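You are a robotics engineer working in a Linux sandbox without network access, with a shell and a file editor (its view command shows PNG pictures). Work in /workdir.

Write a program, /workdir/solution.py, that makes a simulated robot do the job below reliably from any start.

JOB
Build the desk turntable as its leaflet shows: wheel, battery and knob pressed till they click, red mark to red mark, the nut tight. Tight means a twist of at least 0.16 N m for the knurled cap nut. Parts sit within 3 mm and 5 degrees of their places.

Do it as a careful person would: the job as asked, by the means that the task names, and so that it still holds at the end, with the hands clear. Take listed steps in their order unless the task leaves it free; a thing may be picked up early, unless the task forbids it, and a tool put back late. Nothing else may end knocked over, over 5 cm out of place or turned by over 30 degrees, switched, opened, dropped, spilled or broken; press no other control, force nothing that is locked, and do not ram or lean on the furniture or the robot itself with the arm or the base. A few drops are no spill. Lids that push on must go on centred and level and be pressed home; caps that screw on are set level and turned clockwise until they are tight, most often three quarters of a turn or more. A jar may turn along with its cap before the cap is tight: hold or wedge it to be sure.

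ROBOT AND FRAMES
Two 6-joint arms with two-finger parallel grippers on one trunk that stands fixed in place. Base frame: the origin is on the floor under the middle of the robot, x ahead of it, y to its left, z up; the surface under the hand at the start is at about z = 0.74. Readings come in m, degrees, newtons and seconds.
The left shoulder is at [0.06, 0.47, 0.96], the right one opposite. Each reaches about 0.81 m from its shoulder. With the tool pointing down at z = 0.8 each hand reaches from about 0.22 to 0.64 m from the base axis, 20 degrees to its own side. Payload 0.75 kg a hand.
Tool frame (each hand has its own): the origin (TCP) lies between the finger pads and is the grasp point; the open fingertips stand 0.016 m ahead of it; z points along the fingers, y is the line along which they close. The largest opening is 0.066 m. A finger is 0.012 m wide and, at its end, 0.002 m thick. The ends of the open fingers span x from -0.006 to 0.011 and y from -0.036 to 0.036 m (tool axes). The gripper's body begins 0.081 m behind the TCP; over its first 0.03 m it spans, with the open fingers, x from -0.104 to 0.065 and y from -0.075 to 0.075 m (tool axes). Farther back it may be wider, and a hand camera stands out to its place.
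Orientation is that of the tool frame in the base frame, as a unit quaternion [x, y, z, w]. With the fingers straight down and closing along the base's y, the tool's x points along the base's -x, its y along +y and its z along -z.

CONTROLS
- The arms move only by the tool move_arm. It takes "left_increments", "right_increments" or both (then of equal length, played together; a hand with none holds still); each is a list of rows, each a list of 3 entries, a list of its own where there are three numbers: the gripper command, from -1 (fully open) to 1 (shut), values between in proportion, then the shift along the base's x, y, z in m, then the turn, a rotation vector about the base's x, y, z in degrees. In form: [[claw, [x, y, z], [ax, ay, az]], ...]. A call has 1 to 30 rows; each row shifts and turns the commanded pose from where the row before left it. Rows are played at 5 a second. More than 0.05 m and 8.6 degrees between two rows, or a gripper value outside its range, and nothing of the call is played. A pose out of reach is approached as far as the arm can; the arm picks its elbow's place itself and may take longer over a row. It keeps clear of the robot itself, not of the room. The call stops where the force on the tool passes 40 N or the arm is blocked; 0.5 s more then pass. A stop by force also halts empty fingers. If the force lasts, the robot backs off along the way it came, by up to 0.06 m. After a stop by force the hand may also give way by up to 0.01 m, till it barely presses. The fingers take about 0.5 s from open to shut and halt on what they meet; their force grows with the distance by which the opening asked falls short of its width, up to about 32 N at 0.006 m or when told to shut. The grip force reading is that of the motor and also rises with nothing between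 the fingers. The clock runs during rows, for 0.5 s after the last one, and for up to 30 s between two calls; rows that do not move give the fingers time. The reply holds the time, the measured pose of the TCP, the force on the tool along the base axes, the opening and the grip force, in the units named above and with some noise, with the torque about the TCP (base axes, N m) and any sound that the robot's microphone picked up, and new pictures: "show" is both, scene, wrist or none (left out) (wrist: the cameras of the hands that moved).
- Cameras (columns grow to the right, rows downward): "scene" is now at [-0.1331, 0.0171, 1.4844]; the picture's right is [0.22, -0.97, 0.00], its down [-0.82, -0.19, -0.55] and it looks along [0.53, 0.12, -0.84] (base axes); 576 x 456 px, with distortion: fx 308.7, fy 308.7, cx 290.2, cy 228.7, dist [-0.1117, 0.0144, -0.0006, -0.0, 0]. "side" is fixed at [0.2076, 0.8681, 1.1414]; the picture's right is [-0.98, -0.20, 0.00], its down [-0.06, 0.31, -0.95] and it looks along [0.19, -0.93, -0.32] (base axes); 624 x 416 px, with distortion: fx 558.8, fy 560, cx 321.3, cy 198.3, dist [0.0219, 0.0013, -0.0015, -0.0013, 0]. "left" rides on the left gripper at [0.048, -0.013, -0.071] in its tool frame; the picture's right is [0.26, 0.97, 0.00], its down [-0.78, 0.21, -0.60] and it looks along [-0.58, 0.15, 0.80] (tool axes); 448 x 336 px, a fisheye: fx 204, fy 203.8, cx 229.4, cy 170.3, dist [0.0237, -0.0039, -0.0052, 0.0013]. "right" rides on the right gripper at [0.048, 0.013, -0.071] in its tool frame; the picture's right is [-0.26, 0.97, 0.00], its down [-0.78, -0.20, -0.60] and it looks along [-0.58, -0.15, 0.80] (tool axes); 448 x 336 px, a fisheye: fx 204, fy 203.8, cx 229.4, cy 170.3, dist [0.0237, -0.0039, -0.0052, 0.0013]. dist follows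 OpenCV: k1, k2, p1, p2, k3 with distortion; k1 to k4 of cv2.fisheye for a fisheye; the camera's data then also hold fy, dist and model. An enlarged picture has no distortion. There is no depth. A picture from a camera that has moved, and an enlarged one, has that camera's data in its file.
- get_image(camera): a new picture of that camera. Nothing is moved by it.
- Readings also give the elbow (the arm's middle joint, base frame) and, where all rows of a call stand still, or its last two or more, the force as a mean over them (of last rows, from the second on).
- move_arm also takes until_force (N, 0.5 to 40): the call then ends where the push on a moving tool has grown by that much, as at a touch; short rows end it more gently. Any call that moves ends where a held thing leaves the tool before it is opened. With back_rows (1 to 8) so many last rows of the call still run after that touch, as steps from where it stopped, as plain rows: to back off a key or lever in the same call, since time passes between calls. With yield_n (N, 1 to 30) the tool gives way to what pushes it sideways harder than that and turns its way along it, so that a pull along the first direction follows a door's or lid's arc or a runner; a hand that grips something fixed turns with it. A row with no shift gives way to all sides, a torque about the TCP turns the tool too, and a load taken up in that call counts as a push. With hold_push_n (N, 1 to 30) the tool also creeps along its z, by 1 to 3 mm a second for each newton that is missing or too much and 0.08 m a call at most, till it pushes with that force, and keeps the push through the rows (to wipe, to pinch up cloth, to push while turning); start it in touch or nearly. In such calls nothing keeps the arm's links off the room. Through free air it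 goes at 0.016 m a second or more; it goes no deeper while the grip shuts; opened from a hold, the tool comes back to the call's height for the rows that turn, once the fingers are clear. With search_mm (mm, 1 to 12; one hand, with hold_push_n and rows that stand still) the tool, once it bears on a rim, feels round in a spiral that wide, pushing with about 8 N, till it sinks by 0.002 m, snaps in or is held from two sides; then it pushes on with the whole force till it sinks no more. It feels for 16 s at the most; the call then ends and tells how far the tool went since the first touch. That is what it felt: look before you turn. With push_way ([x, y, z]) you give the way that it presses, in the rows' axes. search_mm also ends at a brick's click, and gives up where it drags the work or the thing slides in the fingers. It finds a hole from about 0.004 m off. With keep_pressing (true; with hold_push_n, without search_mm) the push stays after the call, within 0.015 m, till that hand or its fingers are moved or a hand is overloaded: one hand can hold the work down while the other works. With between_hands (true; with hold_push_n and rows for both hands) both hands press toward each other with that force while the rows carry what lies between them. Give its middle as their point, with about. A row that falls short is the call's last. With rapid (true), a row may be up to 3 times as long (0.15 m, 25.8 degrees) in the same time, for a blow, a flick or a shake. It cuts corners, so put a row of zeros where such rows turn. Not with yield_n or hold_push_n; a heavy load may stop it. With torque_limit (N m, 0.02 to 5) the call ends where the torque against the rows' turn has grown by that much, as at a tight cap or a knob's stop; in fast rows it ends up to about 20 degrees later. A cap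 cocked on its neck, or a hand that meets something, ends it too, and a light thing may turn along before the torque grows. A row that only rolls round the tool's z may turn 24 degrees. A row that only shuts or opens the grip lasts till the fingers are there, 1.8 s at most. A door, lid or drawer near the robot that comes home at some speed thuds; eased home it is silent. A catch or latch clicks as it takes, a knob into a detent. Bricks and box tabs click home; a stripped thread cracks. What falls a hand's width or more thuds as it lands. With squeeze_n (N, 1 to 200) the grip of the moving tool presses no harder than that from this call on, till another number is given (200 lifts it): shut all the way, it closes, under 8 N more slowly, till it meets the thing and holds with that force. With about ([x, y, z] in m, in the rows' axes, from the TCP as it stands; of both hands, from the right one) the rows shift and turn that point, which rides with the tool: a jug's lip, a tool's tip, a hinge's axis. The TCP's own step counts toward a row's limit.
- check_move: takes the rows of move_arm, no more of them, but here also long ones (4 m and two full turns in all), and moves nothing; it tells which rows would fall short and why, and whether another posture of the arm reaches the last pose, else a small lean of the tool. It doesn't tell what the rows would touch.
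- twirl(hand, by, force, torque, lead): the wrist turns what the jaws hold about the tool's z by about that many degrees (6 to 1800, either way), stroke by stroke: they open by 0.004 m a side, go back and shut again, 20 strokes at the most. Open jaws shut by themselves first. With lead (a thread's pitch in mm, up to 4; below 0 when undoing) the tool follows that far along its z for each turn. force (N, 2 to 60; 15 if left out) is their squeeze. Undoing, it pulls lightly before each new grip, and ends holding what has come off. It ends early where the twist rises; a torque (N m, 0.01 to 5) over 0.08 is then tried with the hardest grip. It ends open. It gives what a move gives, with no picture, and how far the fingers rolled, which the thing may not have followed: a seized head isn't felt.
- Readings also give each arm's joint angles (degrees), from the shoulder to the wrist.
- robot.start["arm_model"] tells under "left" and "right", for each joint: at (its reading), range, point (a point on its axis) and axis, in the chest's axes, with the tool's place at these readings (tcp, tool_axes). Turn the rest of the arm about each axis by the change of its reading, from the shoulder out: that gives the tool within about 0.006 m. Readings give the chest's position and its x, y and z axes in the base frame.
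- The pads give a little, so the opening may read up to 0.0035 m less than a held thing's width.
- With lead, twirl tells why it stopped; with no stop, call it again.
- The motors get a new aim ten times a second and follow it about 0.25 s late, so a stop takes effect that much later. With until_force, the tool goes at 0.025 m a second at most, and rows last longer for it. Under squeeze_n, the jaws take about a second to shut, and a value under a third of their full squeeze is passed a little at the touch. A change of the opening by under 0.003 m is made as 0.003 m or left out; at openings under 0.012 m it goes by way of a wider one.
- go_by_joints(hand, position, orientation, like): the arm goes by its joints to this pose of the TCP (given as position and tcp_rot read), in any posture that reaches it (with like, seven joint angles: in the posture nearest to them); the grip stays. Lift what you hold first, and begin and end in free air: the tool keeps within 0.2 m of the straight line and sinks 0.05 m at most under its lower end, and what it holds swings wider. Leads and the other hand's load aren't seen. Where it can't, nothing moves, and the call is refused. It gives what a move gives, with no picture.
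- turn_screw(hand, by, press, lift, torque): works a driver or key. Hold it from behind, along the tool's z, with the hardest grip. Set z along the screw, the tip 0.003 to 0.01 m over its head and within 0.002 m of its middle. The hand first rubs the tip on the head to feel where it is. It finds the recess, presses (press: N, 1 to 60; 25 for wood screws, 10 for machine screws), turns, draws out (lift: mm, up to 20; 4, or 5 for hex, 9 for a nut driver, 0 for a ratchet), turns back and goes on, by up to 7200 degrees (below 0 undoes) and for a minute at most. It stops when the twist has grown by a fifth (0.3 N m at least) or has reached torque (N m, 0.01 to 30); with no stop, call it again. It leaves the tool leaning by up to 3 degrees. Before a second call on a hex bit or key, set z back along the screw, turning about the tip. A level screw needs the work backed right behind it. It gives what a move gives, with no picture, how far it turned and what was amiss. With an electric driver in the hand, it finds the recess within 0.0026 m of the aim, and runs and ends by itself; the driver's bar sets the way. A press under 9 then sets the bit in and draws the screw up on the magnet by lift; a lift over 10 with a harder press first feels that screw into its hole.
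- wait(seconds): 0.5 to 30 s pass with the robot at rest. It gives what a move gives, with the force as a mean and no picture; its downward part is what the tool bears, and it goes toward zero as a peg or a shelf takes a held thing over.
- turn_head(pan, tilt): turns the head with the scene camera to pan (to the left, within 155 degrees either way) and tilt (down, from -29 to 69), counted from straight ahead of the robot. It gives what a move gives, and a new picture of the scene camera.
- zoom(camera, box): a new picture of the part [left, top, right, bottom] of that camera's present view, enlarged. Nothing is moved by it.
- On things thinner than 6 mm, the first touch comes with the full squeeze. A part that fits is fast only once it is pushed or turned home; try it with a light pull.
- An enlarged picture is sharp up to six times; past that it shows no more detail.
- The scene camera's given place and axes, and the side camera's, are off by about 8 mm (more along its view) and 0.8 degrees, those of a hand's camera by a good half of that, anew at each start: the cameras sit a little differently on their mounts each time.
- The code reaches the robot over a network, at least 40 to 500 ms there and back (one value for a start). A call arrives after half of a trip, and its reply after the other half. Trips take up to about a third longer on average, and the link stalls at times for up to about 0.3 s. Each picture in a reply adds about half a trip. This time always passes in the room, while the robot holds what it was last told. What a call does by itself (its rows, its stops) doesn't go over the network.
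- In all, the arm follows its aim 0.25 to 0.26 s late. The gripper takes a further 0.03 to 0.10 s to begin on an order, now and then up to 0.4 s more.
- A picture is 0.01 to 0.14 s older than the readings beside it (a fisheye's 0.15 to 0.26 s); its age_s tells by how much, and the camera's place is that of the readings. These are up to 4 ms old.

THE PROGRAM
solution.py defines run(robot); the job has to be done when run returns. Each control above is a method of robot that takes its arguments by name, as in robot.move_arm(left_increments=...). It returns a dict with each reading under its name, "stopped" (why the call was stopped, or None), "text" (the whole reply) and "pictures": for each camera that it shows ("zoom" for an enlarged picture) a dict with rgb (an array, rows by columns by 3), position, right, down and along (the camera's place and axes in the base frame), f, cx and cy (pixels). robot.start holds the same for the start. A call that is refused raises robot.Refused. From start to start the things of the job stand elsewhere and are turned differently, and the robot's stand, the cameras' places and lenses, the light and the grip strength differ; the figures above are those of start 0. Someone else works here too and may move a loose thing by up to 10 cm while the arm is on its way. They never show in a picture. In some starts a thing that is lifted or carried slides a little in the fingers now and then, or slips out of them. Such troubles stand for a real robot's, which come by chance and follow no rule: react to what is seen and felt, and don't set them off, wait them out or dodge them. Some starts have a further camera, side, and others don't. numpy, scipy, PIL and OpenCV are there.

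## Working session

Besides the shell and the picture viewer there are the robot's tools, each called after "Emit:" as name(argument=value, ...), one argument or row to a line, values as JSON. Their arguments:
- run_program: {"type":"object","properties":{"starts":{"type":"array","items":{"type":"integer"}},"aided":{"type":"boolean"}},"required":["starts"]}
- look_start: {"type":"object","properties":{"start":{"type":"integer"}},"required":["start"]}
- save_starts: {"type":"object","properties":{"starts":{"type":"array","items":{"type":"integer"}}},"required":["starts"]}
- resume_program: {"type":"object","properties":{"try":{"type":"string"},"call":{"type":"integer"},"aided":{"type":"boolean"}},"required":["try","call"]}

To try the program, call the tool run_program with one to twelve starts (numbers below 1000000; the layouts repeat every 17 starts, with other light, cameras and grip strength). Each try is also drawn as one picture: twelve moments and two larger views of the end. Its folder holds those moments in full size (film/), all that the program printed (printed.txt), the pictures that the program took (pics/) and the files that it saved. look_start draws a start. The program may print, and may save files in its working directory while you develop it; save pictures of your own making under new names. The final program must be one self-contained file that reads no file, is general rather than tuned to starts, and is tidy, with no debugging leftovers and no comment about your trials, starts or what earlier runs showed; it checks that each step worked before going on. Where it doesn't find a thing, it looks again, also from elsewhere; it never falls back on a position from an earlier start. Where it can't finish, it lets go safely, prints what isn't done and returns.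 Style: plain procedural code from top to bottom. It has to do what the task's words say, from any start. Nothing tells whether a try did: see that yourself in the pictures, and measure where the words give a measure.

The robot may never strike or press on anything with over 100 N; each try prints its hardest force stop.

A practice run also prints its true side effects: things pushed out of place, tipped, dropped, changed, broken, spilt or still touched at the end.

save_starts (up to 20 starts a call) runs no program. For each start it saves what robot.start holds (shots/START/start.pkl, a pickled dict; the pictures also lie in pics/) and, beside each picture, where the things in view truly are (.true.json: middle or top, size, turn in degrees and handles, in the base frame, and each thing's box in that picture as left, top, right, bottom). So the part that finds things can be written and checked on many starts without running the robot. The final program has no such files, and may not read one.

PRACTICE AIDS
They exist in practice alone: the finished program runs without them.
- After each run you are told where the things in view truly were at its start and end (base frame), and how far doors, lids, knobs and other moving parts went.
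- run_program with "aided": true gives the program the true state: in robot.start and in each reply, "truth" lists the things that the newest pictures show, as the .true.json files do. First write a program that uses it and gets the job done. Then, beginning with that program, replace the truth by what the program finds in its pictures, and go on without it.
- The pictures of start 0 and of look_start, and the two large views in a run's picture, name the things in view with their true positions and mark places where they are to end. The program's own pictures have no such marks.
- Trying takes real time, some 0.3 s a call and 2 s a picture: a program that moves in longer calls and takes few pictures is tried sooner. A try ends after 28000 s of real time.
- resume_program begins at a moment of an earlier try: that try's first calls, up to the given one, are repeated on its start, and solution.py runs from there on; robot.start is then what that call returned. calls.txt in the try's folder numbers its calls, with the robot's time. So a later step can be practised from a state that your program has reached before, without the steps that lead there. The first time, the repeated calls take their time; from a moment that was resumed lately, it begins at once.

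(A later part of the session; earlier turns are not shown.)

```bash
cd /workdir; cat src/1_*.py src/2_*.py src/3_*.py
```

```text
"""Builds the desk turntable.

Every part is found by fitting its outline to the pictures. The base is pulled into easy reach,
and the parts are fitted in the leaflet's order, each one checked before the next.
Lengths are in mm, angles in degrees, forces in N; a pose is a 4 x 4 matrix.
"""
from itertools import product

import cv2
import numpy as np
from numpy.linalg import inv, norm
from scipy.optimize import least_squares
from scipy.spatial import ConvexHull
from scipy.spatial.transform import Rotation

TABLE = 740.0
SIDE = {'left': 1, 'right': -1}
OTHER = {'left': 'right', 'right': 'left'}
UP = np.array([0.0, 0.0, 1.0])

ARMS = {}    # for each hand: its readings, its command, its calibration and what it holds
THINGS = {}  # the pose of each thing that lies on the table
WORLD = {}   # the work area, the head camera's data, and the part that went into each finished step


# ---------------------------------------------------------------- geometry

def unit(v):
    return v / (norm(v, axis=-1, keepdims=True) + 1e-12)


def shift(p):
    T = np.eye(4)
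    T[:3, 3] = p
    return T


def turn(axis, angle):
    """A turn about axis 0, 1 or 2."""
    T = np.eye(4)
    i, j = (axis + 1) % 3, (axis + 2) % 3
    T[i, i] = T[j, j] = np.cos(np.radians(angle))
    T[j, i] = np.sin(np.radians(angle))
    T[i, j] = -T[j, i]
    return T


def pose(R, p):
    T = shift(p)
    T[:3, :3] = R
    return T


def apply(T, points):
    return np.asarray(points, float) @ T[:3, :3].T + T[:3, 3]


def raised(T, height):
    return shift(UP * height) @ T


def twisted(T, step, about):
    """T shifted by step[:3] and turned by step[3:] about a point."""
    R = Rotation.from_rotvec(step[3:], degrees=True).as_matrix()
    return pose(R, about + step[:3] - R @ about) @ T


def offset(T, start, about=None):
    """The step by which twisted() takes start to T."""
    about = start[:3, 3] if about is None else about
    D = T @ inv(start)
    return np.r_[apply(D, about) - about, Rotation.from_matrix(D[:3, :3]).as_rotvec(degrees=True)]


def angle_between(a, b):
    return np.degrees(np.arccos(np.clip(unit(a) @ unit(b), -1, 1)))


def heading(v):
    return np.degrees(np.arctan2(v[1], v[0]))


def on_table(x, y, yaw=0):
    return shift([x, y, TABLE]) @ turn(2, yaw)


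# ---------------------------------------------------------------- shapes
# A shape has edges (two ends and the normals of the two faces) and convex solids.

def circle(r, z, x=0, y=0, n=32):
    a = np.arange(n) * 2 * np.pi / n
    r = r / np.cos(np.pi / n) ** 0.67
    return np.c_[x + r * np.cos(a), y + r * np.sin(a), np.full(n, z)]


def rectangle(width, length, z, x=0, y=0, r=0, n=6):
    corners = [(1, 1), (-1, 1), (-1, -1), (1, -1)]
    return np.array([[x + sx * (width / 2 - r) + r * np.cos(a), y + sy * (length / 2 - r) + r * np.sin(a), z]
                     for k, (sx, sy) in enumerate(corners)
                     for a in (k + np.linspace(0, 1, n if r else 1)) * np.pi / 2])


def solid(points):
    """The convex hull of the points, without edges."""
    points = np.array(points, float)
    planes = np.unique(ConvexHull(points).equations.round(4), axis=0)
    middle = (points.min(0) + points.max(0)) / 2
    body = planes[:, :3], -planes[:, 3], middle, norm(points - middle, axis=1).max()
    return {'edges': np.zeros((0, 4, 3)), 'solids': [body]}


def loft(*rings):
    """The convex body through rings of equally many points."""
    v = np.array(rings, float)
    w = np.roll(v, -1, 1)
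    side = unit(np.cross(w[1:] - v[:-1], v[1:] - w[:-1]))
    cap = np.tile(UP, (1, v.shape[1], 1))
    face = np.concatenate([-cap, side, cap])
    edges = np.concatenate([np.stack([v, w, face[:-1], face[1:]], 2).reshape(-1, 4, 3),
                            np.stack([v[:-1], v[1:], side, np.roll(side, 1, 1)], 2).reshape(-1, 4, 3)])
    return {'edges': edges, 'solids': solid(v.reshape(-1, 3))['solids']}


def lathe(*profile, x=0, y=0, n=32):
    return loft(*[circle(r, z, x, y, n) for r, z in profile])


def block(width, length, bottom, top, x=0, y=0, r=0):
    return loft(rectangle(width, length, bottom, x, y, r), rectangle(width, length, top, x, y, r))


def mark(ring, normal=UP, closed=True):
    """A line drawn on a face."""
    v = np.array(ring, float)
    n = np.tile(unit(np.array(normal, float)), (len(v), 1))
    edges = np.stack([v, np.roll(v, -1, 0), n, 0 * n], 1)
    return {'edges': edges if closed else edges[:-1], 'solids': []}


def moved(shape, T):
    R = T[:3, :3]
    edges = shape['edges'] @ R.T
    edges[:, :2] += T[:3, 3]
    return {'edges': edges,
            'solids': [(n @ R.T, d + n @ R.T @ T[:3, 3], apply(T, c), r) for n, d, c, r in shape['solids']]}


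def join(*shapes):
    return {'edges': np.concatenate([np.zeros((0, 4, 3))] + [s['edges'] for s in shapes]),
            'solids': [body for s in shapes for body in s['solids']]}


def inside(points, solids, grow):
    """Which of the points lie in one of the solids, grown by a margin."""
    result = np.zeros(len(points), bool)
    for normals, distances, _, _ in solids:
        result |= (points @ normals.T < distances + grow).all(1)
    return result


def hidden(points, eye, solids, grow):
    """Which of the points have one of the solids, grown by a margin, between them and the eye."""
    result = np.zeros(len(points), bool)
    if not solids or not len(points):
        return result
    ray = eye - points
    way = unit(ray)
    to_solid = np.array([body[2] for body in solids])[:, None] - points
    along = np.maximum((to_solid * way).sum(2), 0)
    reach = np.array([body[3] for body in solids])[:, None] + 1.5 * max(grow, 0)
    near = (to_solid ** 2).sum(2) - along ** 2 < reach ** 2
    for i in np.nonzero(near.any(1))[0]:
        normals, distances = solids[i][:2]
        k = np.nonzero(near[i] & ~result)[0]
        rate = ray[k] @ normals.T
        t = (distances + grow - points[k] @ normals.T) / np.where(np.abs(rate) < 1e-9, 1e-9, rate)
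        enters = np.where(rate <= -1e-9, t, 0).max(1, initial=0)
        result[k] = enters < np.where(rate > -1e-9, t, 1).min(1, initial=1)
    return result


# ---------------------------------------------------------------- the kit
# Each part's own frame has z up as it is fitted and its origin under its middle;
# a roller's has z along the axle and its origin in the middle.

SPINDLE = np.array([-45.0, 0.0, 0.0])
FORKS = [shift(SPINDLE) @ turn(2, a) @ shift([50, 0, 0]) for a in (180, 60, -60)]


def fork_shape(floor):
    pieces = []
    for x in (-9.3, 9.3):
        pieces.append(block(5, 15.7, floor, floor + 11.7, x))
        pieces += [loft(rectangle(5, 5.5, floor + 11.7, x, side * 5.1), rectangle(5, 2.9, floor + 21, x, side * 6.6))
                   for side in (-1, 1)]
    return join(*pieces)


def pin_shape(x, y, top):
    return lathe((2.9, 14), (2.9, top - 0.8), (2.1, top), x=x, y=y, n=16)


SHAFT = lathe((2.45, 30), (2.45, 39.4), (1.85, 40), n=16)

SHAPES = {
    'base': join(
        block(250, 150, 0, 14, r=12.2),
        lathe((5, 14), (5, 70.3), (4.3, 71), x=-45, n=20), lathe((4, 71), (4, 79.8), (2.8, 81), x=-45, n=20),
        mark(rectangle(28.6, 28.6, 14.01, 40.3)), mark(rectangle(22.6, 50.5, 14.01, 100, 25)),
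        mark(rectangle(22, 6.3, 14.1, 100, 56.6)),
        pin_shape(50, 33, 28), pin_shape(50, -33, 28), pin_shape(100, -48, 26),
        *[moved(fork_shape(14), T) for T in FORKS]),
    'holder': join(
        block(60, 180, 0, 12, r=6),
        *[moved(fork_shape(11), shift([0, y, 0]) @ turn(2, 90)) for y in (-60, 0, 60)]),
    'roller': join(
        lathe((10.5, -6), (12, -4.5), (12, 4.5), (10.5, 6)), lathe((3, -12.7), (3, 12.7), n=16)),
    'motor': join(
        loft(rectangle(26, 26, 0, r=2), rectangle(28, 28, 1, r=3), rectangle(28, 28, 6.5, r=3)),
        block(27.9, 27.9, 6.5, 23.5, r=3),
        loft(rectangle(28, 28, 23.5, r=3), rectangle(28, 28, 29.4, r=3), rectangle(26.8, 26.8, 30, r=2.4)),
        SHAFT),
    'bearing': join(
        lathe((13, 0), (13, 26.5), (12.5, 27)), mark(circle(6.2, 27.01)), mark(circle(6.2, -0.01), -UP)),
    'wheel': join(
        lathe((13.5, 0), (15, 1.5), (15, 12.5), (13.5, 14)), mark(circle(9, 14.01))),
    'platter': join(
        lathe((70, 0), (70, 8), n=48), lathe((18, 8), (18, 30)), mark(circle(5.4, 30.01))),
    'nut': lathe((14, 0), (14, 14.5), (12.5, 16)),
    'guard': join(
        block(36, 82, 41.5, 44, r=8), block(12, 40, 44, 56, r=3.2), block(3, 64, 0, 41.5, x=16.3),
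        lathe((8, 0), (8, 41.5), y=33, n=20), lathe((8, 0), (8, 41.5), y=-33, n=20)),
    'knob': lathe((11, 0), (11, 18.5), (9.5, 20)),
    'battery': join(
        loft(rectangle(20, 48, 0, r=0.3, n=2), rectangle(22, 50, 1, r=1, n=2),
             rectangle(22, 50, 29, r=1, n=2), rectangle(20, 48, 30, r=0.3, n=2)),
        mark(rectangle(19, 8.2, 30.05, y=19))),
}

MIDDLES = {kind: (shape['edges'][:, 0].min(0) + shape['edges'][:, 0].max(0)) / 2 for kind, shape in SHAPES.items()}
SIZES = {kind: norm(shape['edges'][:, 0] - MIDDLES[kind], axis=1).max() for kind, shape in SHAPES.items()}

NAMES = ['base', 'platter', 'holder', 'guard', 'battery', 'wheel', 'knob', 'bearing', 'motor',
         'roller 1', 'roller 2', 'roller 3', 'nut']

# Colour against the mat (logarithms of red / green, blue / green and brightness), and its spread.
TONES = {
    'base': ((0.09, -0.02, -0.3), (0.04, 0.04, 0.25)),
    'holder': ((0.09, -0.02, -0.3), (0.04, 0.04, 0.25)),
    'platter': ((0.12, -0.04, -1.25), (0.15, 0.15, 0.45)),
    'guard': ((0.3, -1.35, -0.45), (0.15, 0.45, 0.45)),
    'battery': ((-0.55, 0.5, -0.5), (0.35, 0.2, 0.5)),
    'wheel': ((1.0, -0.6, -0.6), (0.4, 0.45, 0.5)),
    'knob': ((-0.6, -0.53, -0.55), (0.25, 0.15, 0.5)),
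    'bearing': ((0.25, -1.4, -0.75), (0.12, 0.5, 0.45)),
    'motor': ((0.05, 0.0, -1.4), (0.2, 0.2, 0.5)),
    'roller': ((0.13, -0.14, 0.15), (0.05, 0.05, 0.25)),
    'nut': ((0.095, -0.05, -0.02), (0.035, 0.04, 0.3)),
}

# The ways a thing may lie, the usual ones first, and the turn after which it looks the same again (0: round).
UPRIGHT, ON_SIDE, UPSIDE_DOWN = np.eye(4), turn(1, 90), turn(1, 180)
RESTS = {
    'base': [(UPRIGHT, 360)],
    'holder': [(UPRIGHT, 180)],
    'platter': [(UPRIGHT, 0)],
    'guard': [(UPRIGHT, 360)],
    'battery': [(ON_SIDE, 180), (UPRIGHT, 180), (turn(0, 90), 180)],
    'wheel': [(UPRIGHT, 0), (UPSIDE_DOWN, 0), (ON_SIDE, 360)],
    'knob': [(UPRIGHT, 0), (UPSIDE_DOWN, 0), (ON_SIDE, 360)],
    'bearing': [(UPRIGHT, 0), (ON_SIDE, 180)],
    'motor': [(UPRIGHT, 90), (ON_SIDE, 360)],
    'roller': [(ON_SIDE, 180), (turn(1, 43), 360), (UPRIGHT, 0)],
    'nut': [(UPRIGHT, 0), (UPSIDE_DOWN, 0), (ON_SIDE, 360)],
}

# The leaflet's steps: the part and its seat in the base's frame.
STEPS = [('roller', T @ shift([0, 0, 29.5]) @ turn(1, 90)) for T in FORKS] + [
    ('motor', shift([40.3, 0, 7.5])),
    ('bearing', shift(SPINDLE + 14.3 * UP)),
    ('wheel', shift([40.3, 0, 38.5])),
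    ('platter', shift(SPINDLE + 41.3 * UP)),
    ('nut', shift(SPINDLE + 71.5 * UP)),
    ('guard', shift([50, 0, 14])),
    ('knob', shift([100, -48, 14])),
    ('battery', shift([100, 25, 8])),
]

# One finger in the tool's frame, the hand being shut: its outline in the hand's camera, and its body.
FINGER = join(
    mark([[-16.66, 3.91, -25], [-2.5, 0.07, 16], [7.76, 0.15, 17.4], [14.3, 16.3, -16.5]], (0.6, 0, -0.8), closed=False),
    solid([[-2.5, 0, 16], [7.8, 0, 17.4], [7.8, 1, 17.4], [-2.5, 1, 16],
           [-20, 5, -35], [22, 5, -35], [-14, 25, -35], [18, 25, -35]]),
    solid([[-20, 5, -33], [21, 5, -29], [-14, 25, -33], [19, 24, -27], [26, 5, -36], [26, 24, -35], [28, 5, -45],
           [28, 26, -45], [-24, 6, -45], [-24, 26, -45], [22, 7, -81], [22, 26, -81], [-20, 7, -81], [-20, 26, -81]]))


def fingers_shape(opening):
    return join(*[moved(FINGER, pose(np.diag([1, side, 1]), [0, side * opening / 2, 0])) for side in (1, -1)])


# ---------------------------------------------------------------- arms
# Joints: waist, shoulder, elbow, forearm roll, wrist pitch, tool roll.

UPPER_ARM, ELBOW_BEND = np.hypot(60, 300), heading([300, 60])
FOREARM, HAND = 300.0, 199.7
WIDEST = 66.0
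CRUISE = 165.0                                       # the height over the table at which the hands travel
STIFFNESS = np.array([43, 265, 227, 78, 37, 10.4])   # N m / rad
PARKED = np.array([-5.0, -20, 115, 0, 85, 0])
FLANGE = shift([0.6, 0, 0])                          # the fingers' frame in that of the readings


def shoulder(hand):
    return np.array([60.0, 470.0 * SIDE[hand], 960.0])


def chain(hand, q):
    """The tool's pose, and the place and the axis of each joint."""
    s = -SIDE[hand]
    waist = shift(shoulder(hand)) @ turn(2, s * q[0])
    elbow = waist @ turn(1, q[1]) @ shift([60, 0, 300]) @ turn(1, q[2] - 90)
    wrist = elbow @ shift([FOREARM, 0, 0]) @ turn(0, s * q[3])
    tool = wrist @ turn(1, q[4]) @ turn(0, s * q[5]) @ shift([HAND, 0, 0]) @ turn(1, 90)
    places = np.array([T[:3, 3] for T in (waist, waist, elbow, wrist, wrist, wrist)])
    axes = np.array([s * UP, waist[:3, 1], waist[:3, 1], s * wrist[:3, 0], wrist[:3, 1], s * tool[:3, 2]])
    return tool, places, axes


def forward(hand, q):
    return chain(hand, q)[0]


def inverse(hand, T, longest=UPPER_ARM + FOREARM - 0.01):
    """The joint angles that give a tool pose, or a stack of poses; out of reach, those of the stretched arm."""
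    s = -SIDE[hand]
    x, y, z = (T[..., :3, 3] - HAND * T[..., :3, 2] - shoulder(hand)).T
    span = np.clip(np.sqrt(x * x + y * y + z * z), 50, longest)
    lean = np.arccos((UPPER_ARM ** 2 + span ** 2 - FOREARM ** 2) / (2 * UPPER_ARM * span))
    bend = np.arccos((span ** 2 - UPPER_ARM ** 2 - FOREARM ** 2) / (2 * UPPER_ARM * FOREARM))
    waist, upper = np.arctan2(y, x), np.arctan2(np.hypot(x, y), z) - lean
    forearm = Rotation.from_euler('ZY', np.stack([waist, upper + bend - np.pi / 2], -1))
    W = (forearm.inv().as_matrix() @ T[..., :3, :3]).T
    q = [s * waist, upper, bend, s * np.arctan2(W[2, 1], -W[2, 2]), np.arccos(np.clip(W[2, 0], -1, 1)),
         s * np.arctan2(W[1, 0], -W[0, 0])]
    return np.degrees(q).T + [0, -ELBOW_BEND, ELBOW_BEND, 0, 0, 0]


def joints_for(hand, T):
    """The joint readings at which the fingers truly have the pose T."""
    return inverse(hand, T @ inv(FLANGE), 600) - ARMS[hand]['zero']


def reading_error(hand):
    """What takes the pose that is read to the true one, in the arm's present posture."""
    arm = ARMS[hand]
    return forward(hand, arm['joints'] + arm['zero']) @ inv(forward(hand, arm['joints']))


def tool_pose(hand):
    return reading_error(hand) @ ARMS[hand]['read'] @ FLANGE


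def height_over(hand, target):
    return tool_pose(hand)[2, 3] - target[2, 3]


def note(reply):
    """Takes over the readings of a reply, and counts the clicks heard."""
    WORLD['clicks'] += any(sound in str(reply.get('heard')) for sound in ('snap', 'click'))
    for hand, arm in ARMS.items():
        R = Rotation.from_quat(reply[hand + '_tcp_rot']).as_matrix()
        arm['read'] = pose(R, 1000 * np.array(reply[hand + '_position']))
        arm['joints'] = inverse(hand, arm['read'])
        arm['opening'] = 1000 * reply[hand + '_gripper_width']
    return reply


def command_for(hand, q, way, push=(0, 0, 0)):
    """The pose to ask for so that the joints, moving the given way, come to rest at q and push with a force."""
    tool, places, axes = chain(hand, q)
    reach = norm((places[3] - places[0])[:2]) / 1000
    sag = np.array([0.1, 0.05 - 2.95 * reach, -0.12, 0, -0.2, 0.14])
    friction = np.array([0.11, 0.38 + 1.5 * reach, 0.43, 0.15, 0.25, 0.15])
    torque = np.cross(axes, tool[:3, 3] - places) @ push / 1000
    return forward(hand, q + sag + friction * way + np.degrees(torque / STIFFNESS) + ARMS[hand]['trim'])


def halted(hand):
    """After a stop the robot holds the hand where it is, by a command that lies above it by about the arm's sag."""
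    arm = ARMS[hand]
    sag = offset(command_for(hand, arm['joints'], 0), arm['read'])
    arm['command'] = twisted(arm['read'], sag * 12 / max(norm(sag[:3]), 12), arm['read'][:3, 3])


def play(robot, hand, commands, still=2):
    """Sends the hand through the commanded poses. Tells whether it was not stopped on the way."""
    arm = ARMS[hand]
    rows = []
    for command in commands:
        step = offset(command, arm['command'])
        count = int(max(norm(step[:3]) / 48, norm(step[3:]) / 8.4)) + 1
        rows += [[arm['claw'], (step[:3] / count / 1000).tolist(), (step[3:] / count).tolist()]] * count
        arm['command'] = command
    rows += [[arm['claw'], [0, 0, 0], [0, 0, 0]]] * still
    for first in range(0, len(rows), 30):
        if note(robot.move_arm(**{hand + '_increments': rows[first:first + 30]}))['stopped']:
            halted(hand)
            return False
    return True


def line(hand, start, end, pace):
    """The joint readings along a straight line, pace mm apart."""
    step = offset(end, start)
    count = int(max(norm(step[:3]) / pace, norm(step[3:]) / 6)) + 1
    return [joints_for(hand, twisted(start, step * k / count, start[:3, 3])) for k in range(1, count + 1)]


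def follow(robot, hand, path, push=(0, 0, 0), still=2):
    """Moves the joints along a path, first taking up their friction."""
    path = np.array([ARMS[hand]['joints'], *path])
    ahead = np.arange(len(path))
    ways = np.clip((path[np.minimum(ahead + 2, len(path) - 1)] - path[np.maximum(ahead - 2, 0)]) / 0.15, -1, 1)
    return play(robot, hand, [command_for(hand, q, way, push) for q, way in zip(path, ways)], still)


def glide(robot, hand, target, pace=12, push=(0, 0, 0), still=2):
    return follow(robot, hand, line(hand, tool_pose(hand), target, pace), push, still)


def settle(robot, hand, target, within=0.7, tries=4):
    """Brings the fingers to the target through free air, learning what the arm lacks of its command.
    Tells whether they got near it unhindered."""
    arm = ARMS[hand]
    for _ in range(tries):
        error = offset(tool_pose(hand), target)
        if norm(error[:2]) < within and abs(error[2]) < 1.5 * within and norm(error[3:]) < 1.5:
            break
        unhindered = glide(robot, hand, target)
        arm['trim'] = np.clip(arm['trim'] + 0.5 * (joints_for(hand, target) - arm['joints']), -2, 2)
        if not unhindered or height_over(hand, target) > 12:
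            return False
    return norm((tool_pose(hand) - target)[:2, 3]) < within + 5


def aloft(T):
    return raised(T, max(TABLE + CRUISE - T[2, 3], 0))


def arc(hand, target):
    """Poses along the joints' easiest way from over the hand to over the target, high over everything."""
    start, end = joints_for(hand, aloft(tool_pose(hand))), joints_for(hand, aloft(target))
    count = int(np.max(np.abs(end - start) / [4, 5, 6, 7, 7, 7])) + 2
    return [aloft(forward(hand, q + ARMS[hand]['zero']) @ FLANGE) for q in np.linspace(start, end, count)]


def travel(robot, hand, target, over=None):
    """Goes straight up, along the arc or the poses given, and straight down to the target."""
    over = over or arc(hand, target)
    path = line(hand, tool_pose(hand), over[0], 30) + [joints_for(hand, T) for T in over[1:]]
    return follow(robot, hand, path + line(hand, over[-1], target, 25), still=3)


def claw_for(opening):
    return 1 - 2 * min(opening, WIDEST) / WIDEST


def set_jaws(robot, hand, opening, rows=3):
    ARMS[hand]['claw'] = claw_for(opening)
    return play(robot, hand, [], rows)


def roll(robot, hand, angle, pace, **limits):
    """Rolls the tool clockwise about its own axis, and rests. Returns the reply."""
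    arm = ARMS[hand]
    count = int(abs(angle) / pace) + 1
    rows = [[arm['claw'], [0, 0, 0], (arm['command'][:3, 2] * angle / count).tolist()]] * count
    rows += [[arm['claw'], [0, 0, 0], [0, 0, 0]]] * 2
    reply = note(robot.move_arm(**{hand + '_increments': rows}, **limits))
    arm['command'] = arm['command'] @ turn(2, angle)
    if reply['stopped']:
        halted(hand)
    return reply


def jump(robot, hand, q):
    """Goes by the joints, high in free air; afterwards the command is known exactly."""
    T = forward(hand, q)
    try:
        note(robot.go_by_joints(hand=hand, position=(T[:3, 3] / 1000).tolist(), like=np.insert(q, 2, 0).tolist(),
                                orientation=Rotation.from_matrix(T[:3, :3]).as_quat().tolist()))
        ARMS[hand].update(command=T, trim=np.zeros(6))
    except robot.Refused:
        travel(robot, hand, T)


def park(robot, hand):
    """Takes the hand out of the head camera's way."""
    if np.abs(ARMS[hand]['joints'] - PARKED).max() > 5 and glide(robot, hand, aloft(tool_pose(hand)), pace=25, still=0):
        jump(robot, hand, PARKED)
```

```bash
cd /workdir; cat src/4_*.py src/7_*.py src/9_*.py; cat build.sh; cat dev/harness.py
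```

```text
# ---------------------------------------------------------------- pictures

RIM = 60   # pixels round the edge maps


def camera_pose(picture):
    u, _, v = np.linalg.svd(np.c_[picture['right'], picture['down'], picture['along']])
    return pose(u @ v, 1000 * np.array(picture['position']))


def zoom(robot, camera, box):
    """An enlarged picture, with the camera's corrected pose and what of the robot hides things in it."""
    picture = robot.zoom(camera=camera, box=[int(edge) for edge in box])['pictures']['zoom']
    view = {'image': cv2.GaussianBlur(picture['rgb'].astype('f4'), (0, 0), 0.8), 'f': picture['f'],
            'centre': np.array([picture['cx'], picture['cy']]) - 0.5, 'given': camera_pose(picture),
            'source': camera, 'blinds': []}
    if camera == 'scene':
        view['camera'] = view['given'] @ WORLD['head fix']
    else:
        arm = ARMS[camera]
        view['camera'] = reading_error(camera) @ view['given'] @ arm['eye fix']
        view['tool'] = view['camera'] @ inv(arm['eye'])
        view['blinds'] = moved(fingers_shape(arm['opening']), view['tool'])['solids']
    return view


def look(robot, camera, point, radius):
    """An enlarged picture of what lies within radius of the point."""
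    if camera == 'scene':
        lens, place = WORLD['lens'], camera_pose(WORLD['lens']) @ WORLD['head fix']
    else:
        lens, place = ARMS[camera]['lens'], tool_pose(camera) @ ARMS[camera]['eye']
    p = apply(inv(place), point)
    rim = np.clip((p[:2] + radius * np.array([[-1, 0], [0, -1], [1, 0], [0, 1]])) / max(p[2], 20), -1.3, 1.3)
    r = norm(rim, axis=1, keepdims=True) + 1e-9
    rim *= np.arctan(r) / r if lens['model'] == 'fisheye' else 1 + lens['dist'][0] * r ** 2 + lens['dist'][1] * r ** 4
    edges = (rim * lens['f'] + [lens['cx'], lens['cy']])[[0, 1, 2, 3], [0, 1, 0, 1]]
    height, width = lens['rgb'].shape[:2]
    return zoom(robot, camera, np.clip(edges, [0, 0, 40, 40], [width - 40, height - 40, width, height]))


def project(view, points):
    p = (points - view['camera'][:3, 3]) @ view['camera'][:3, :3]
    return view['f'] * p[..., :2] / np.maximum(p[..., 2:], 1e-3) + view['centre']


def in_picture(view, pixels, margin=3):
    height, width = view['image'].shape[:2]
    return ((pixels > margin) & (pixels < [width - 1 - margin, height - 1 - margin])).all(-1)


def sample(view, pixels):
    pixels = pixels.astype('f4')
    return cv2.remap(view['image'], pixels[..., 0], pixels[..., 1], cv2.INTER_LINEAR, borderMode=cv2.BORDER_REPLICATE)


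def outline(shape, X, view, blinds=(), spacing=4):
    """Points along the edges that show of the shape at pose X: in its own frame, as pixels, and their normals."""
    eye = apply(inv(X), view['camera'][:3, 3])
    a, b, n1, n2 = shape['edges'].transpose(1, 0, 2)
    sight = eye - (a + b) / 2
    way = unit(sight)
    face1, face2 = (n1 * way).sum(1), (n2 * way).sum(1)
    crease = (face1 > 0) & ((n1 * n2).sum(1) < 0.9)
    shows = np.where(n2.any(1), ((face1 > 0) != (face2 > 0)) | crease, face1 > 0.12)
    length = shows * norm(np.cross(b - a, way), axis=1) * view['f'] / norm(sight, axis=1) / spacing
    ends = np.cumsum(length)
    at = np.arange(0.5, ends[-1])
    k = np.searchsorted(ends, at)
    own = b[k] - ((ends[k] - at) / length[k])[:, None] * (b[k] - a[k])
    points = apply(X, own)
    pixels = project(view, points)
    seen = in_picture(view, pixels)
    seen[seen] = ~hidden(own[seen], eye, shape['solids'], -0.12)
    seen[seen] = ~hidden(points[seen], view['camera'][:3, 3], view['blinds'] + list(blinds), 0.5)
    along = unit(project(view, points + 0.1 * unit(b[k] - a[k]) @ X[:3, :3].T) - pixels)[seen]
    return own[seen], pixels[seen], np.c_[-along[:, 1], along[:, 0]]


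def edges_across(view, pixels, normals, reach):
    """The four strongest edges along each normal: how far off they are, and how strong."""
    steps = np.arange(-reach - 2, reach + 3)
    line = pixels[:, None] + steps[:, None] * normals[:, None]
    along = np.c_[normals[:, 1], -normals[:, 0]][:, None]
    profile = sum(sample(view, line + t * along) for t in (-3, -1.5, 0, 1.5, 3)) / 5
    slope = norm(profile[:, 2:] - profile[:, :-2], axis=2) / 3.5
    before, here, after = slope[:, :-2], slope[:, 1:-1], slope[:, 2:]
    strength = np.where((here > before) & (here >= after) & (here > 1.6), here, 0)
    place = steps[2:-2] + 0.5 * (before - after) / np.minimum(before - 2 * here + after, -1e-6)
    best = np.argsort(-strength, 1)[:, :4]
    strength = np.take_along_axis(strength, best, 1)
    return np.where(strength > 0.12 * strength[:, :1], np.take_along_axis(place, best, 1), 1e3), strength


def fit(shape, X, views, freedom, blinds=(), reaches=(8, 4, 3), expected=None, spacing=4):
    """Moves the shape from pose X onto the edges in the views. It keeps near the expected pose, by freedom
    (mm and degrees on each axis). Returns the pose and the share of its outline that lies on edges."""
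    expected = X if expected is None else expected
    middle = shape['edges'][:, 0].mean(0)
    stiffness = np.diag(1 / np.array(freedom, float) ** 2)
    for reach in reaches:
        found = [(view, *outline(view.get('shape', shape), X, view, blinds, spacing)) for view in views]
        found = [(view, own, pixels, normals, *edges_across(view, pixels, normals, reach))
                 for view, own, pixels, normals in found if len(own) > 5]
        if not found:
            return X, 0.0
        for scale in np.geomspace(reach / 2, max(0.6, reach / 6), 5):
            about = apply(X, middle)
            A, b, misses = stiffness.copy(), -stiffness @ offset(X, expected, apply(expected, middle)), []
            for view, own, pixels, normals, place, strength in found:
                points, camera = apply(X, own), view['camera']
                miss = place - ((project(view, points) - pixels) * normals).sum(1)[:, None]
                weight = np.minimum(strength / 6, 1) / (1 + (miss / scale) ** 2) ** 2
                best = np.arange(len(own)), weight.argmax(1)
                p = (points - camera[:3, 3]) @ camera[:3, :3]
                slope = np.c_[normals, -(normals * p[:, :2]).sum(1) / p[:, 2]] * view['f'] / p[:, 2:] @ camera[:3, :3].T
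                J = np.c_[slope, np.radians(np.cross(points - about, slope))]
                A += J.T @ (J * weight[best][:, None])
                b += J.T @ (weight[best] * miss[best])
                misses.append(miss[best])
            X = twisted(X, np.linalg.solve(A, b), about)
    return X, float(np.exp(-np.concatenate(misses) ** 2 / 2).mean())


def best_of(trials):
    """Of poses that come each with a score, the one with the highest."""
    return max(trials, key=lambda trial: trial[1])


def edge_maps(view, shrink):
    """How clearly an edge runs in each of twelve directions at each pixel of the shrunken picture."""
    if shrink not in view:
        image = cv2.resize(view['image'], None, fx=1 / shrink, fy=1 / shrink, interpolation=cv2.INTER_AREA)
        gx, gy = cv2.Sobel(image, cv2.CV_32F, 1, 0) / 8, cv2.Sobel(image, cv2.CV_32F, 0, 1) / 8
        xx, xy, yy = (gx * gx).mean(2), (gx * gy).mean(2), (gy * gy).mean(2)
        direction, strength = np.arctan2(2 * xy, xx - yy), np.sqrt(xx + yy)
        maps = [cv2.GaussianBlur(strength / (strength + 4) * np.maximum(np.cos(direction - k * np.pi / 6), 0) ** 2,
                                 (0, 0), 0.9) for k in range(12)]
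        view[shrink] = np.array([np.pad(m - 0.7 * cv2.blur(m, (9, 9)), RIM) for m in maps])
    return view[shrink]


def slide(shape, X, view, radius, blinds=(), shrink=2, level=True):
    """Slides the outline over the picture, up to radius mm. Returns the best match and the pose there,
    which keeps its height if level is set and its distance if not."""
    own, pixels, normals = outline(shape, X, view, blinds, 2 * shrink)
    if len(own) < 8:
        return 0.0, X
    camera, middle = view['camera'], apply(X, own.mean(0))
    pixel = shrink * apply(inv(camera), middle)[2] / view['f']
    span = min(int(radius / pixel) + 1, RIM - 1)
    maps = edge_maps(view, shrink)
    directions = np.round(np.arctan2(normals[:, 1], normals[:, 0]) * 12 / np.pi).astype(int) % 12
    score = np.zeros((2 * span + 1, 2 * span + 1), 'f4')
    for k, (x, y) in zip(directions, np.round((pixels + 0.5) / shrink - 0.5).astype(int) + RIM - span):
        score += maps[k, y:y + 2 * span + 1, x:x + 2 * span + 1]
    _, best, _, where = cv2.minMaxLoc(score)
    step = camera[:3, :2] @ (np.array(where) - span) * pixel
    if level:
        ray = middle + step - camera[:3, 3]
        step -= ray * step[2] / ray[2]
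    return best / len(own), shift(step) @ X


# ---------------------------------------------------------------- calibration

def find_fingers(robot, hand):
    """Finds where the hand's camera truly sits from the fingers' outlines at three openings."""
    arm = ARMS[hand]
    views = []
    for opening in (34, 50, WIDEST):
        set_jaws(robot, hand, opening, 4)
        view = zoom(robot, hand, (112, 84, 336, 252))
        view.update(camera=arm['eye'], blinds=[], shape=fingers_shape(arm['opening']))
        view['shape']['solids'] = []
        views.append(view)
    trials = []
    for depth in (-10, -5, 0, 5, 10):
        X = slide(views[-1]['shape'], shift(arm['eye'][:3, 2] * depth), views[-1], 14, shrink=3, level=False)[1]
        X = fit(views[-1]['shape'], X, views[-1:], [5, 5, 5, 0.2, 0.2, 0.2], reaches=(16, 10, 6, 4))[0]
        trials.append(fit(views[-1]['shape'], X, views, [4, 4, 4, 0.4, 0.4, 0.4], reaches=(6, 4, 3), expected=np.eye(4)))
    X, quality = best_of(trials)
    eye = inv(X) @ arm['eye']
    arm['eye fix'], arm['eye'] = arm['eye fix'] @ inv(arm['eye']) @ eye, eye
    return quality


def solve_zeros(sightings, base):
    """Finds the joints' zero errors and the base's pose from sightings of the base, and keeps them if they agree.
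    Returns the worst misfit."""
    def misfits(x):
        zeros, X = {'left': x[:6], 'right': x[6:12]}, on_table(*x[12:15]) @ shift(UP * x[15])
        errors = [offset(forward(hand, q + zeros[hand]) @ FLANGE, X @ tool) for hand, q, tool in sightings]
        priors = np.r_[x[:12] / np.tile([1, 1, 1, 4, 4, 4], 2), (x[12:14] - base[:2, 3]) / 12, x[15] / 2]
        return np.r_[np.ravel(np.array(errors) * [1, 1, 1, 4, 4, 4]), priors]

    result = least_squares(misfits, np.r_[np.zeros(12), base[:2, 3], heading(base[:, 0]), 0])
    misfit = np.abs(result.fun[:6 * len(sightings)]).max()
    if misfit <= 4:
        ARMS['left']['zero'], ARMS['right']['zero'] = result.x[:6], result.x[6:12]
        THINGS['base'] = on_table(*result.x[12:15]) @ shift(UP * result.x[15])
    return misfit


def sight_base(view, X):
    """The base's pose in a view from a camera whose place is uncertain, sought near X, and how well it fits."""
    trials = []
    for depth, yaw in ((0, 0), (0, -5), (0, 5), (20, 0), (-20, 0)):
        start = shift(view['camera'][:3, 2] * depth) @ X @ turn(2, yaw)
        start = slide(SHAPES['base'], start, view, 50, (), 4, level=False)[1]
        trials.append(fit(SHAPES['base'], start, [view], (30, 30, 30, 5, 5, 5), (), (16, 12, 8, 4, 3, 3)))
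    return best_of(trials)


def calibrate(robot):
    """Calibrates the fingers, the joints and the head camera by views of the base.
    Tells whether the views agree, which they don't if the base is moved meanwhile."""
    seen, sightings = THINGS['base'], []
    for hand in SIDE:
        ARMS[hand]['zero'] = np.zeros(6)
    for hand in SIDE:
        for k, (swing, tilt, distance) in enumerate([(0, 10, 350), (-35, 15, 290), (0, 25, 360), (35, 15, 290)]):
            centre = apply(THINGS['base'], 14 * UP)
            travel(robot, hand, viewpoint(hand, centre, swing, tilt, distance))
            if k == 0 and find_fingers(robot, hand) < 0.7:
                return False
            view = look(robot, hand, centre, 170)
            X, quality = sight_base(view, THINGS['base'])
            sightings.append((hand, ARMS[hand]['joints'], inv(X) @ view['tool']))
            if quality < 0.55 or solve_zeros(sightings, seen) > 4:
                return False
        park(robot, hand)
    view = look(robot, 'scene', apply(seen, 14 * UP), 150)
    X, quality = sight_base(view, seen)
    if quality < 0.55 or angle_between((X - view['camera'])[:3, 3], (seen - view['camera'])[:3, 3]) > 0.6:
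        return False
    WORLD['head fix'] = inv(view['given']) @ THINGS['base'] @ inv(X) @ view['camera']
    return True



# ---------------------------------------------------------------- the job

PATIENCE = 16   # moves in a row that may pass without a further part being fitted


def wake(robot):
    WORLD.update({'done': {}, 'doubts': {}, 'clicks': 0, 'gazes': 0, 'in vain': {}, 'picked': {}, 'stuck': [],
                  'head fix': np.eye(4), 'calibrated': False})
    for hand in SIDE:
        ARMS[hand] = {'zero': np.zeros(6), 'trim': np.zeros(6), 'claw': -1, 'part': None, 'setbacks': [],
                      'eye fix': np.eye(4), 'lens': robot.start['pictures'][hand]}
    note(robot.start)
    for hand, arm in ARMS.items():
        arm.update(eye=inv(tool_pose(hand)) @ camera_pose(arm['lens']), command=arm['read'])
        jump(robot, hand, PARKED)
    shift_gaze(robot)


def steps_due():
    return [step for step in range(len(STEPS)) if step not in WORLD['done']]


def make_room(robot, name, seat):
    """Looks closely at a part that no grip seems to suit. If still none does, moves one of its neighbours away."""
    kind = kind_of(name)
    middle = middle_of(kind, THINGS[name])
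    if not examine(robot, name):
        return
    if plan(name, THINGS['base'] @ seat):
        return advance(robot, name, steps_due()[0])
    near = norm((GROUND - middle)[..., :2], axis=2) < SIZES[kind] + 40
    if not clear(robot, [other for other in in_the_way(near) if other != name], THINGS['base'], near):
        shift_gaze(robot)


def fit_next_part(robot):
    """Moves the part that is due toward its seat; one that lies nowhere may be in its seat already.
    What the platter will cover is checked before, and the guard at the end."""
    step = steps_due()[0]
    kind, seat = STEPS[step]
    names = [name for name in THINGS if kind_of(name) == kind]
    moves = {name: move for name in names if (move := plan(name, THINGS['base'] @ seat))}
    if moves:
        advance(robot, min(moves, key=lambda name: moves[name]['cost']), step)
    elif names:
        make_room(robot, names[0], seat)
    elif kind != 'nut':
        WORLD['done'][step] = next(name for name in missing() if kind_of(name) == kind)
        audit(robot, [step])
    due = [STEPS[step][0] for step in steps_due()]
    if step in WORLD['done'] and due[:1] in (['platter'], []):
        audit(robot, [step for step in WORLD['done'] if STEPS[step][0] in (('roller', 'bearing') if due else ('guard',))])


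def next_move(robot):
    """Looks over the table and does the one thing that is due."""
    survey(robot)
    for hand in SIDE:
        if ARMS[hand]['part']:
            return put_aside(robot, hand)
    wanted = ['base'] + [STEPS[step][0] for step in steps_due()[:None if WORLD['gazes'] < 2 else 1] if WORLD['calibrated']]
    if any(kind_of(name) in wanted for name in missing()):
        shift_gaze(robot)
        survey(robot)
        if WORLD['calibrated']:
            look_around(robot, wanted)
    if 'base' not in THINGS:
        return
    if not WORLD['calibrated']:
        WORLD['calibrated'] = calibrate(robot)
        return THINGS.clear()
    stand = choose_stand() if awkwardness(THINGS['base']) > 3 else THINGS['base']
    if stand is THINGS['base'] or not plan('base', stand):
        return fit_next_part(robot)
    way = corridor(THINGS['base'], stand)
    names = [name for name in in_the_way(way) if name not in WORLD['stuck']]
    if not names:
        pull_base(robot, stand)
    elif not clear(robot, names, stand, way | footprint([stand], 25)):
        WORLD['stuck'] += names


def run(robot):
    wake(robot)
    most, idle = 0, 0
    while steps_due() and idle < PATIENCE:
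        try:
            next_move(robot)
        except Exception as error:
            print('A move was broken off:', repr(error))
        idle = 0 if len(WORLD['done']) > most else idle + 1
        most = max(most, len(WORLD['done']))
    for hand in SIDE:
        if ARMS[hand]['part']:
            put_aside(robot, hand)
        park(robot, hand)
    faults = [*filter(None, WORLD['doubts'].values()), *[f'the {STEPS[step][0]} is not fitted' for step in steps_due()]]
    print('Not done: ' + '; '.join(faults) + '.' if faults else 'The turntable is built.')
#!/bin/sh
cd /workdir; cat src/[1-9]*.py > dev/main.py; python3 -m py_compile dev/main.py
"""Dev harness: logs, overlays, checkpoints, replay."""
import sys, os, time, pickle, copy, traceback, glob
sys.path.insert(0,'/workdir/dev')
import numpy as np, cv2
import main as M
np.set_printoptions(precision=1,suppress=True,linewidth=200)
S=dict(call=0,t=0,depth=0,log=None,fits=[],truth={},save=True,npic=0,replies={},last=None)
def log(*a):
    print(f"[{S['call']:4d} {S['t']:6.1f}]"+'  '*S['depth'],*a,file=S['log'],flush=True)
class Proxy:
    def __init__(s,robot): s.robot=robot; s.start=robot.start; s.Refused=robot.Refused
    def __getattr__(s,name):
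        def call(**k):
            S['call']+=1
            try: r=getattr(s.robot,name)(**k)
            except s.Refused as e: log('REFUSED',name,e); raise
            S['t']=r.get('time_s',S['t'])
            if 'left_position' in r: S['last']=r
            if S['save']:
                with open('replies.pkl','ab') as f:
                    pickle.dump((S['call'],name,k,{**r,'pictures':{c:{a:b for a,b in p.items() if a!='rgb' or name=='turn_head'} for c,p in r.get('pictures',{}).items()}}),f)
            extra=[l for l in r['text'].split('\n') if not l.startswith(('time_s','left_','right_','chest','head pan','left joints allow','right joints allow','truth')) and l.strip()]
            if r.get('heard'): log('heard',r['heard'])
            extra=[l for l in extra if not l.startswith(('stops so far','heard'))]
            if name!='zoom' and (r.get('stopped') or extra and name!='turn_head' and extra!=['ok']): log('<<',name,r.get('stopped'),' | '.join(extra)[:300])
            seen={}
            for t in r.get('truth') or []: seen.setdefault(t['name'],[]).append(t)
            S['truth'].update(seen)
            return r
        return call
def short(a):
    if isinstance(a,np.ndarray):
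        if a.shape==(4,4): return f"<{a[0,3]:.1f},{a[1,3]:.1f},{a[2,3]:.1f} t{M.angle_between(a[:3,2],M.UP*np.sign(a[2,2]+1e-9)):.1f} y{M.heading(a[:,0]):.0f}>"
        return str(a) if a.size<8 else '.'
    if isinstance(a,dict): return ('{'+' '.join(f'{k}={short(v)}' for k,v in a.items() if k!='grip')+'}') if 'grip' in a else '.'
    if isinstance(a,tuple): return '('+' '.join(map(short,a))+')'
    if isinstance(a,(float,np.floating)): return f'{a:.2f}'
    if isinstance(a,(str,int,bool,np.bool_,np.integer)) or a is None: return str(a)
    return ''
def overlay(tag):
    byview={}
    for shape,X,q,views,blinds in S['fits']:
        for v in views:
            e=byview.setdefault(id(v),(v,{}))[1]; k=len(shape['edges'])
            if k not in e or q>e[k][2]: e[k]=(shape,X,q,blinds)
    S['fits'].clear()
    for v,e in byview.values():
        im=np.clip(v['image'],0,255).astype('u1'); y=14
        for shape,X,q,blinds in e.values():
            for u in M.outline(v.get('shape',shape),X,v,blinds,5)[1]: cv2.circle(im,(int(u[0]*16),int(u[1]*16)),12,(255,0,255),-1,cv2.LINE_AA,4)
        cv2.putText(im,f"{v.get('call',0)} {tag} "+' '.join(f'{x[2]:.2f}' for x in e.values()),(3,14),0,0.5,(255,0,0),1,cv2.LINE_AA)
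        cv2.imwrite(f"{S['dir']}/{v.get('call',0):04d}_{tag}.jpg",im[...,::-1],[1,92])
    return [[round(x[2],2) for x in e.values()] for v,e in byview.values()]
def trace(name,pic=False,post=None,enter=False):
    if not hasattr(M,name): return
    f=getattr(M,name)
    def g(*a,**k):
        args=' '.join(filter(None,map(short,a)))
        if enter: log(name,args); S['depth']+=1
        if pic: S['fits'].clear()
        try: r=f(*a,**k)
        finally: S['depth']-=enter
        o=overlay(name) if pic else ''
        p=post(r,*a) if post else ''
        if p is not None: log('=',name,'' if enter else args,'->',short(r),o,p)
        return r
    setattr(M,name,g)
def miss(r,robot,hand,target,*a,**k):
    L=S['last']; return f"err{M.offset(M.tool_pose(hand),target)} F{np.array(L[hand+'_wrist_force'])}"
def told(n):
    if n not in S.get('dropped',()): return ''
    k=M.kind_of(n); X=M.THINGS.get(n)
    return ' MID'+('-' if X is None else str(M.middle_of(k,X).round()))+' TRUE'+str([([round(1000*c) for c in t['centre']],t['tilt']) for name,ts in S['truth'].items() if k in name and ('holder' not in name and 'guard' not in name or k=='guard') for t in ts])
def dropper(counts,seed):
    rng=np.random.default_rng(seed); travel=M.travel; S['dropped']=set()
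    def t(robot,hand,target,over=None):
        arm=M.ARMS[hand]
        if over is None or counts.get(M.kind_of(arm['part']),0)<rng.random(): return travel(robot,hand,target,over)
        counts[M.kind_of(arm['part'])]-=1
        path=M.line(hand,M.tool_pose(hand),over[0],30)+[M.joints_for(hand,T) for T in over[1:]]+M.line(hand,over[-1],target,25)
        k=rng.integers(1,len(path)+1); cs=[M.command_for(hand,q,0) for q in path[:k+3]]; rows=[]
        for i,c in enumerate(cs+cs[-1:]*2):
            st=M.offset(c,arm['command']); n=int(max(M.norm(st[:3])/48,M.norm(st[3:])/8.4))+1; arm['command']=c
            rows+=[[1 if i<k else M.claw_for(arm['width']+12),(st[:3]/n/1000).tolist(),(st[3:]/n).tolist()]]*n
        for f in range(0,len(rows),30):
            if M.note(robot.move_arm(**{hand+'_increments':rows[f:f+30]}))['stopped']: M.halted(hand); break
        arm['claw']=M.claw_for(arm['width']+12); M.glide(robot,hand,M.raised(M.tool_pose(hand),40)); M.set_jaws(robot,hand,0,5)
        log('DROP',arm['part'],k,len(path),short(M.forward(hand,path[k-1]))); S['dropped'].add(arm['part']); return False
    M.travel=t
def state(): return copy.deepcopy((M.ARMS,M.THINGS,{k:v for k,v in M.WORLD.items()}))
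def restore(st):
    for d,s in zip((M.ARMS,M.THINGS,M.WORLD),copy.deepcopy(st)): d.clear(); d.update(s)
def checkpoint():
    if S['save']: pickle.dump(state(),open(f"cp/{S['call']:04d}.pkl",'wb'))
def install(dir='ov',logfile='log.txt'):
    S['log']=open(logfile,'w') if logfile else sys.stdout; S['dir']=dir; os.makedirs(dir,exist_ok=True)
    if S['save']: os.makedirs('cp',exist_ok=True)
    fit=M.fit
    def fit2(shape,X,views,freedom,blinds=(),*a,**k):
        r=fit(shape,X,views,freedom,blinds,*a,**k); S['fits'].append((shape,r[0],r[1],views,blinds)); return r
    M.fit=fit2
    zoom=M.zoom
    def zoom2(*a,**k):
        v=zoom(*a,**k); v['call']=S['call']; return v
    M.zoom=zoom2
    ov=M.overview
    def ov2(*a,**k):
        S['view']=ov(*a,**k); return S['view']
    M.overview=ov2
    def surveyed(r,*a,**k):
        S['fits'].clear(); v=S['view']; im=np.clip(v['image'],0,255).astype('u1')
        for n,X in M.THINGS.items():
            for u in M.outline(M.shape_of(M.kind_of(n)),X,v,M.obstacles(n),3)[1]: cv2.circle(im,(int(u[0]*16),int(u[1]*16)),8,(255,0,255),-1,cv2.LINE_AA,4)
        cv2.imwrite(f"{S['dir']}/{v['call']:04d}_survey.jpg",im[...,::-1],[1,92])
        return 'missing '+str([n for n in M.NAMES if n not in M.THINGS and n not in M.WORLD['done'].values()])
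    trace('survey',post=surveyed); trace('search',post=lambda r,robot,n,*a:short(M.THINGS.get(n))+told(n))
    for n in ('calibrate','advance','pick','mount','insert','pull_base','set_down','tighten','put_aside','tap_home','audit','look_around','twist_nut','grip_nut','make_room','click_home','hook_in','start_thread','wiggle_in','retrieve','examine'): trace(n,enter=True)
    trace('find_fingers'); trace('choose_stand'); trace('plan'); trace('solve_zeros',post=lambda *a:str([M.ARMS[h]['zero'] for h in M.SIDE]))
    trace('inspect',True,lambda r,robot,h,n:short(M.THINGS.get(n))+told(n))
    trace('find_held',True,lambda r,robot,h,*a:f"{M.ARMS[h]['held'][:3,3]} z{M.ARMS[h]['held'][:3,2]*57.3} w{M.ARMS[h]['opening']:.1f}")
    trace('find_base',True,lambda *a:short(M.THINGS.get('base')))
    trace('check_seat',True,lambda r,robot,h,step,*a:'' if r[0] is None else str(M.offset(r[0],M.nearest_alike(M.STEPS[step][0],M.THINGS['base']@M.STEPS[step][1],r[0]),M.middle_of(M.STEPS[step][0],r[0]))))
    for n in ('glide','settle','travel','press'): trace(n,post=miss)
    trace('lower_in')
    trace('roll',post=lambda r,robot,h,*a,**k:f"q{M.ARMS[h]['joints'][5]:.1f} T{r[h+'_wrist_torque'][2]} w{M.ARMS[h]['opening']:.1f} z{M.held_pose(h)[2,3]-M.THINGS['base'][2,3]:.1f}")
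    trace('set_jaws',post=lambda r,robot,h,*a:f"w{M.ARMS[h]['opening']:.1f}")
    for n in ('next_move','mount','tighten'):
        def wrap(f,n=n):
            def g(*a,**k):
                log('---- CHECKPOINT',n,S['call']); checkpoint()
                try: return f(*a,**k)
                except Exception:
                    if n=='next_move': log('EXC',traceback.format_exc()); S['depth']=0
                    raise
            return g
        setattr(M,n,wrap(getattr(M,n)))
def go(robot,body=None,resume=None,drops=None):
    install(); p=Proxy(robot)
    if drops: dropper(drops,int(os.getcwd().split('start')[-1])); M.PATIENCE=20
    if resume:
        restore(pickle.load(open(f'/workdir/runs/{resume[0]}/cp/{resume[1]:04d}.pkl','rb'))); S['call']=resume[1]; S['last']=robot.start
        M.wake=lambda r:None; M.WORLD.setdefault('picked',{})
    t=time.time()
    try: (body or M.run)(p)
    except Exception as e:
        log(traceback.format_exc()); print('EXC',repr(e)[:200])
    print('done',len(M.WORLD['done']),'cpu',round(time.process_time()),'calls',S['call'],'t',S['t'],'real',round(time.time()-t))
class Replay:
    class Refused(Exception): pass
    def __init__(s,run,call):
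        s.run=f'/workdir/runs/{run}'; s.R={}; s.n=call; s.start=None
        with open(s.run+'/replies.pkl','rb') as f:
            try:
                while True: c,name,k,r=pickle.load(f); s.R[c]=(name,k,r)
            except EOFError: pass
        fs=sorted(glob.glob(s.run+'/pics/*_zoom.png'),key=lambda f:int(f.split('/')[-1].split('_')[0])); cs=[c for c in s.R if s.R[c][0]=='zoom']
        s.files=dict(zip(cs,fs[len(fs)-len(cs):]))
    def __getattr__(s,name):
        def call(**k):
            s.n+=1; n,kk,r=s.R[s.n]
            if n!=name: raise StopIteration(f'diverged at {s.n}: {name} vs {n}')
            r=copy.deepcopy(r)
            if name=='zoom': r['pictures']['zoom']['rgb']=cv2.imread(s.files[s.n])[...,::-1]
            return r
        return call
def replay(run,call,logfile=None):
    S['save']=False
    if S['log'] is None: install('/workdir/v/ov',logfile)
    restore(pickle.load(open(f'/workdir/runs/{run}/cp/{call:04d}.pkl','rb'))); S['call']=call
    return Proxy(Replay(run,call))
def truth(robot,cam,*names):
    r=robot.zoom(camera=cam,box=[60,30,390,300])
    return [(t['name'][-5:],[round(1000*c) for c in t['centre']],t['yaw'],t['tilt'],*[{a:b} for a,b in t.items() if a not in('name','centre','yaw','tilt','size','foot_top_z','box')]) for t in r.get('truth',[]) if any(n in t['name'] for n in names)]
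```

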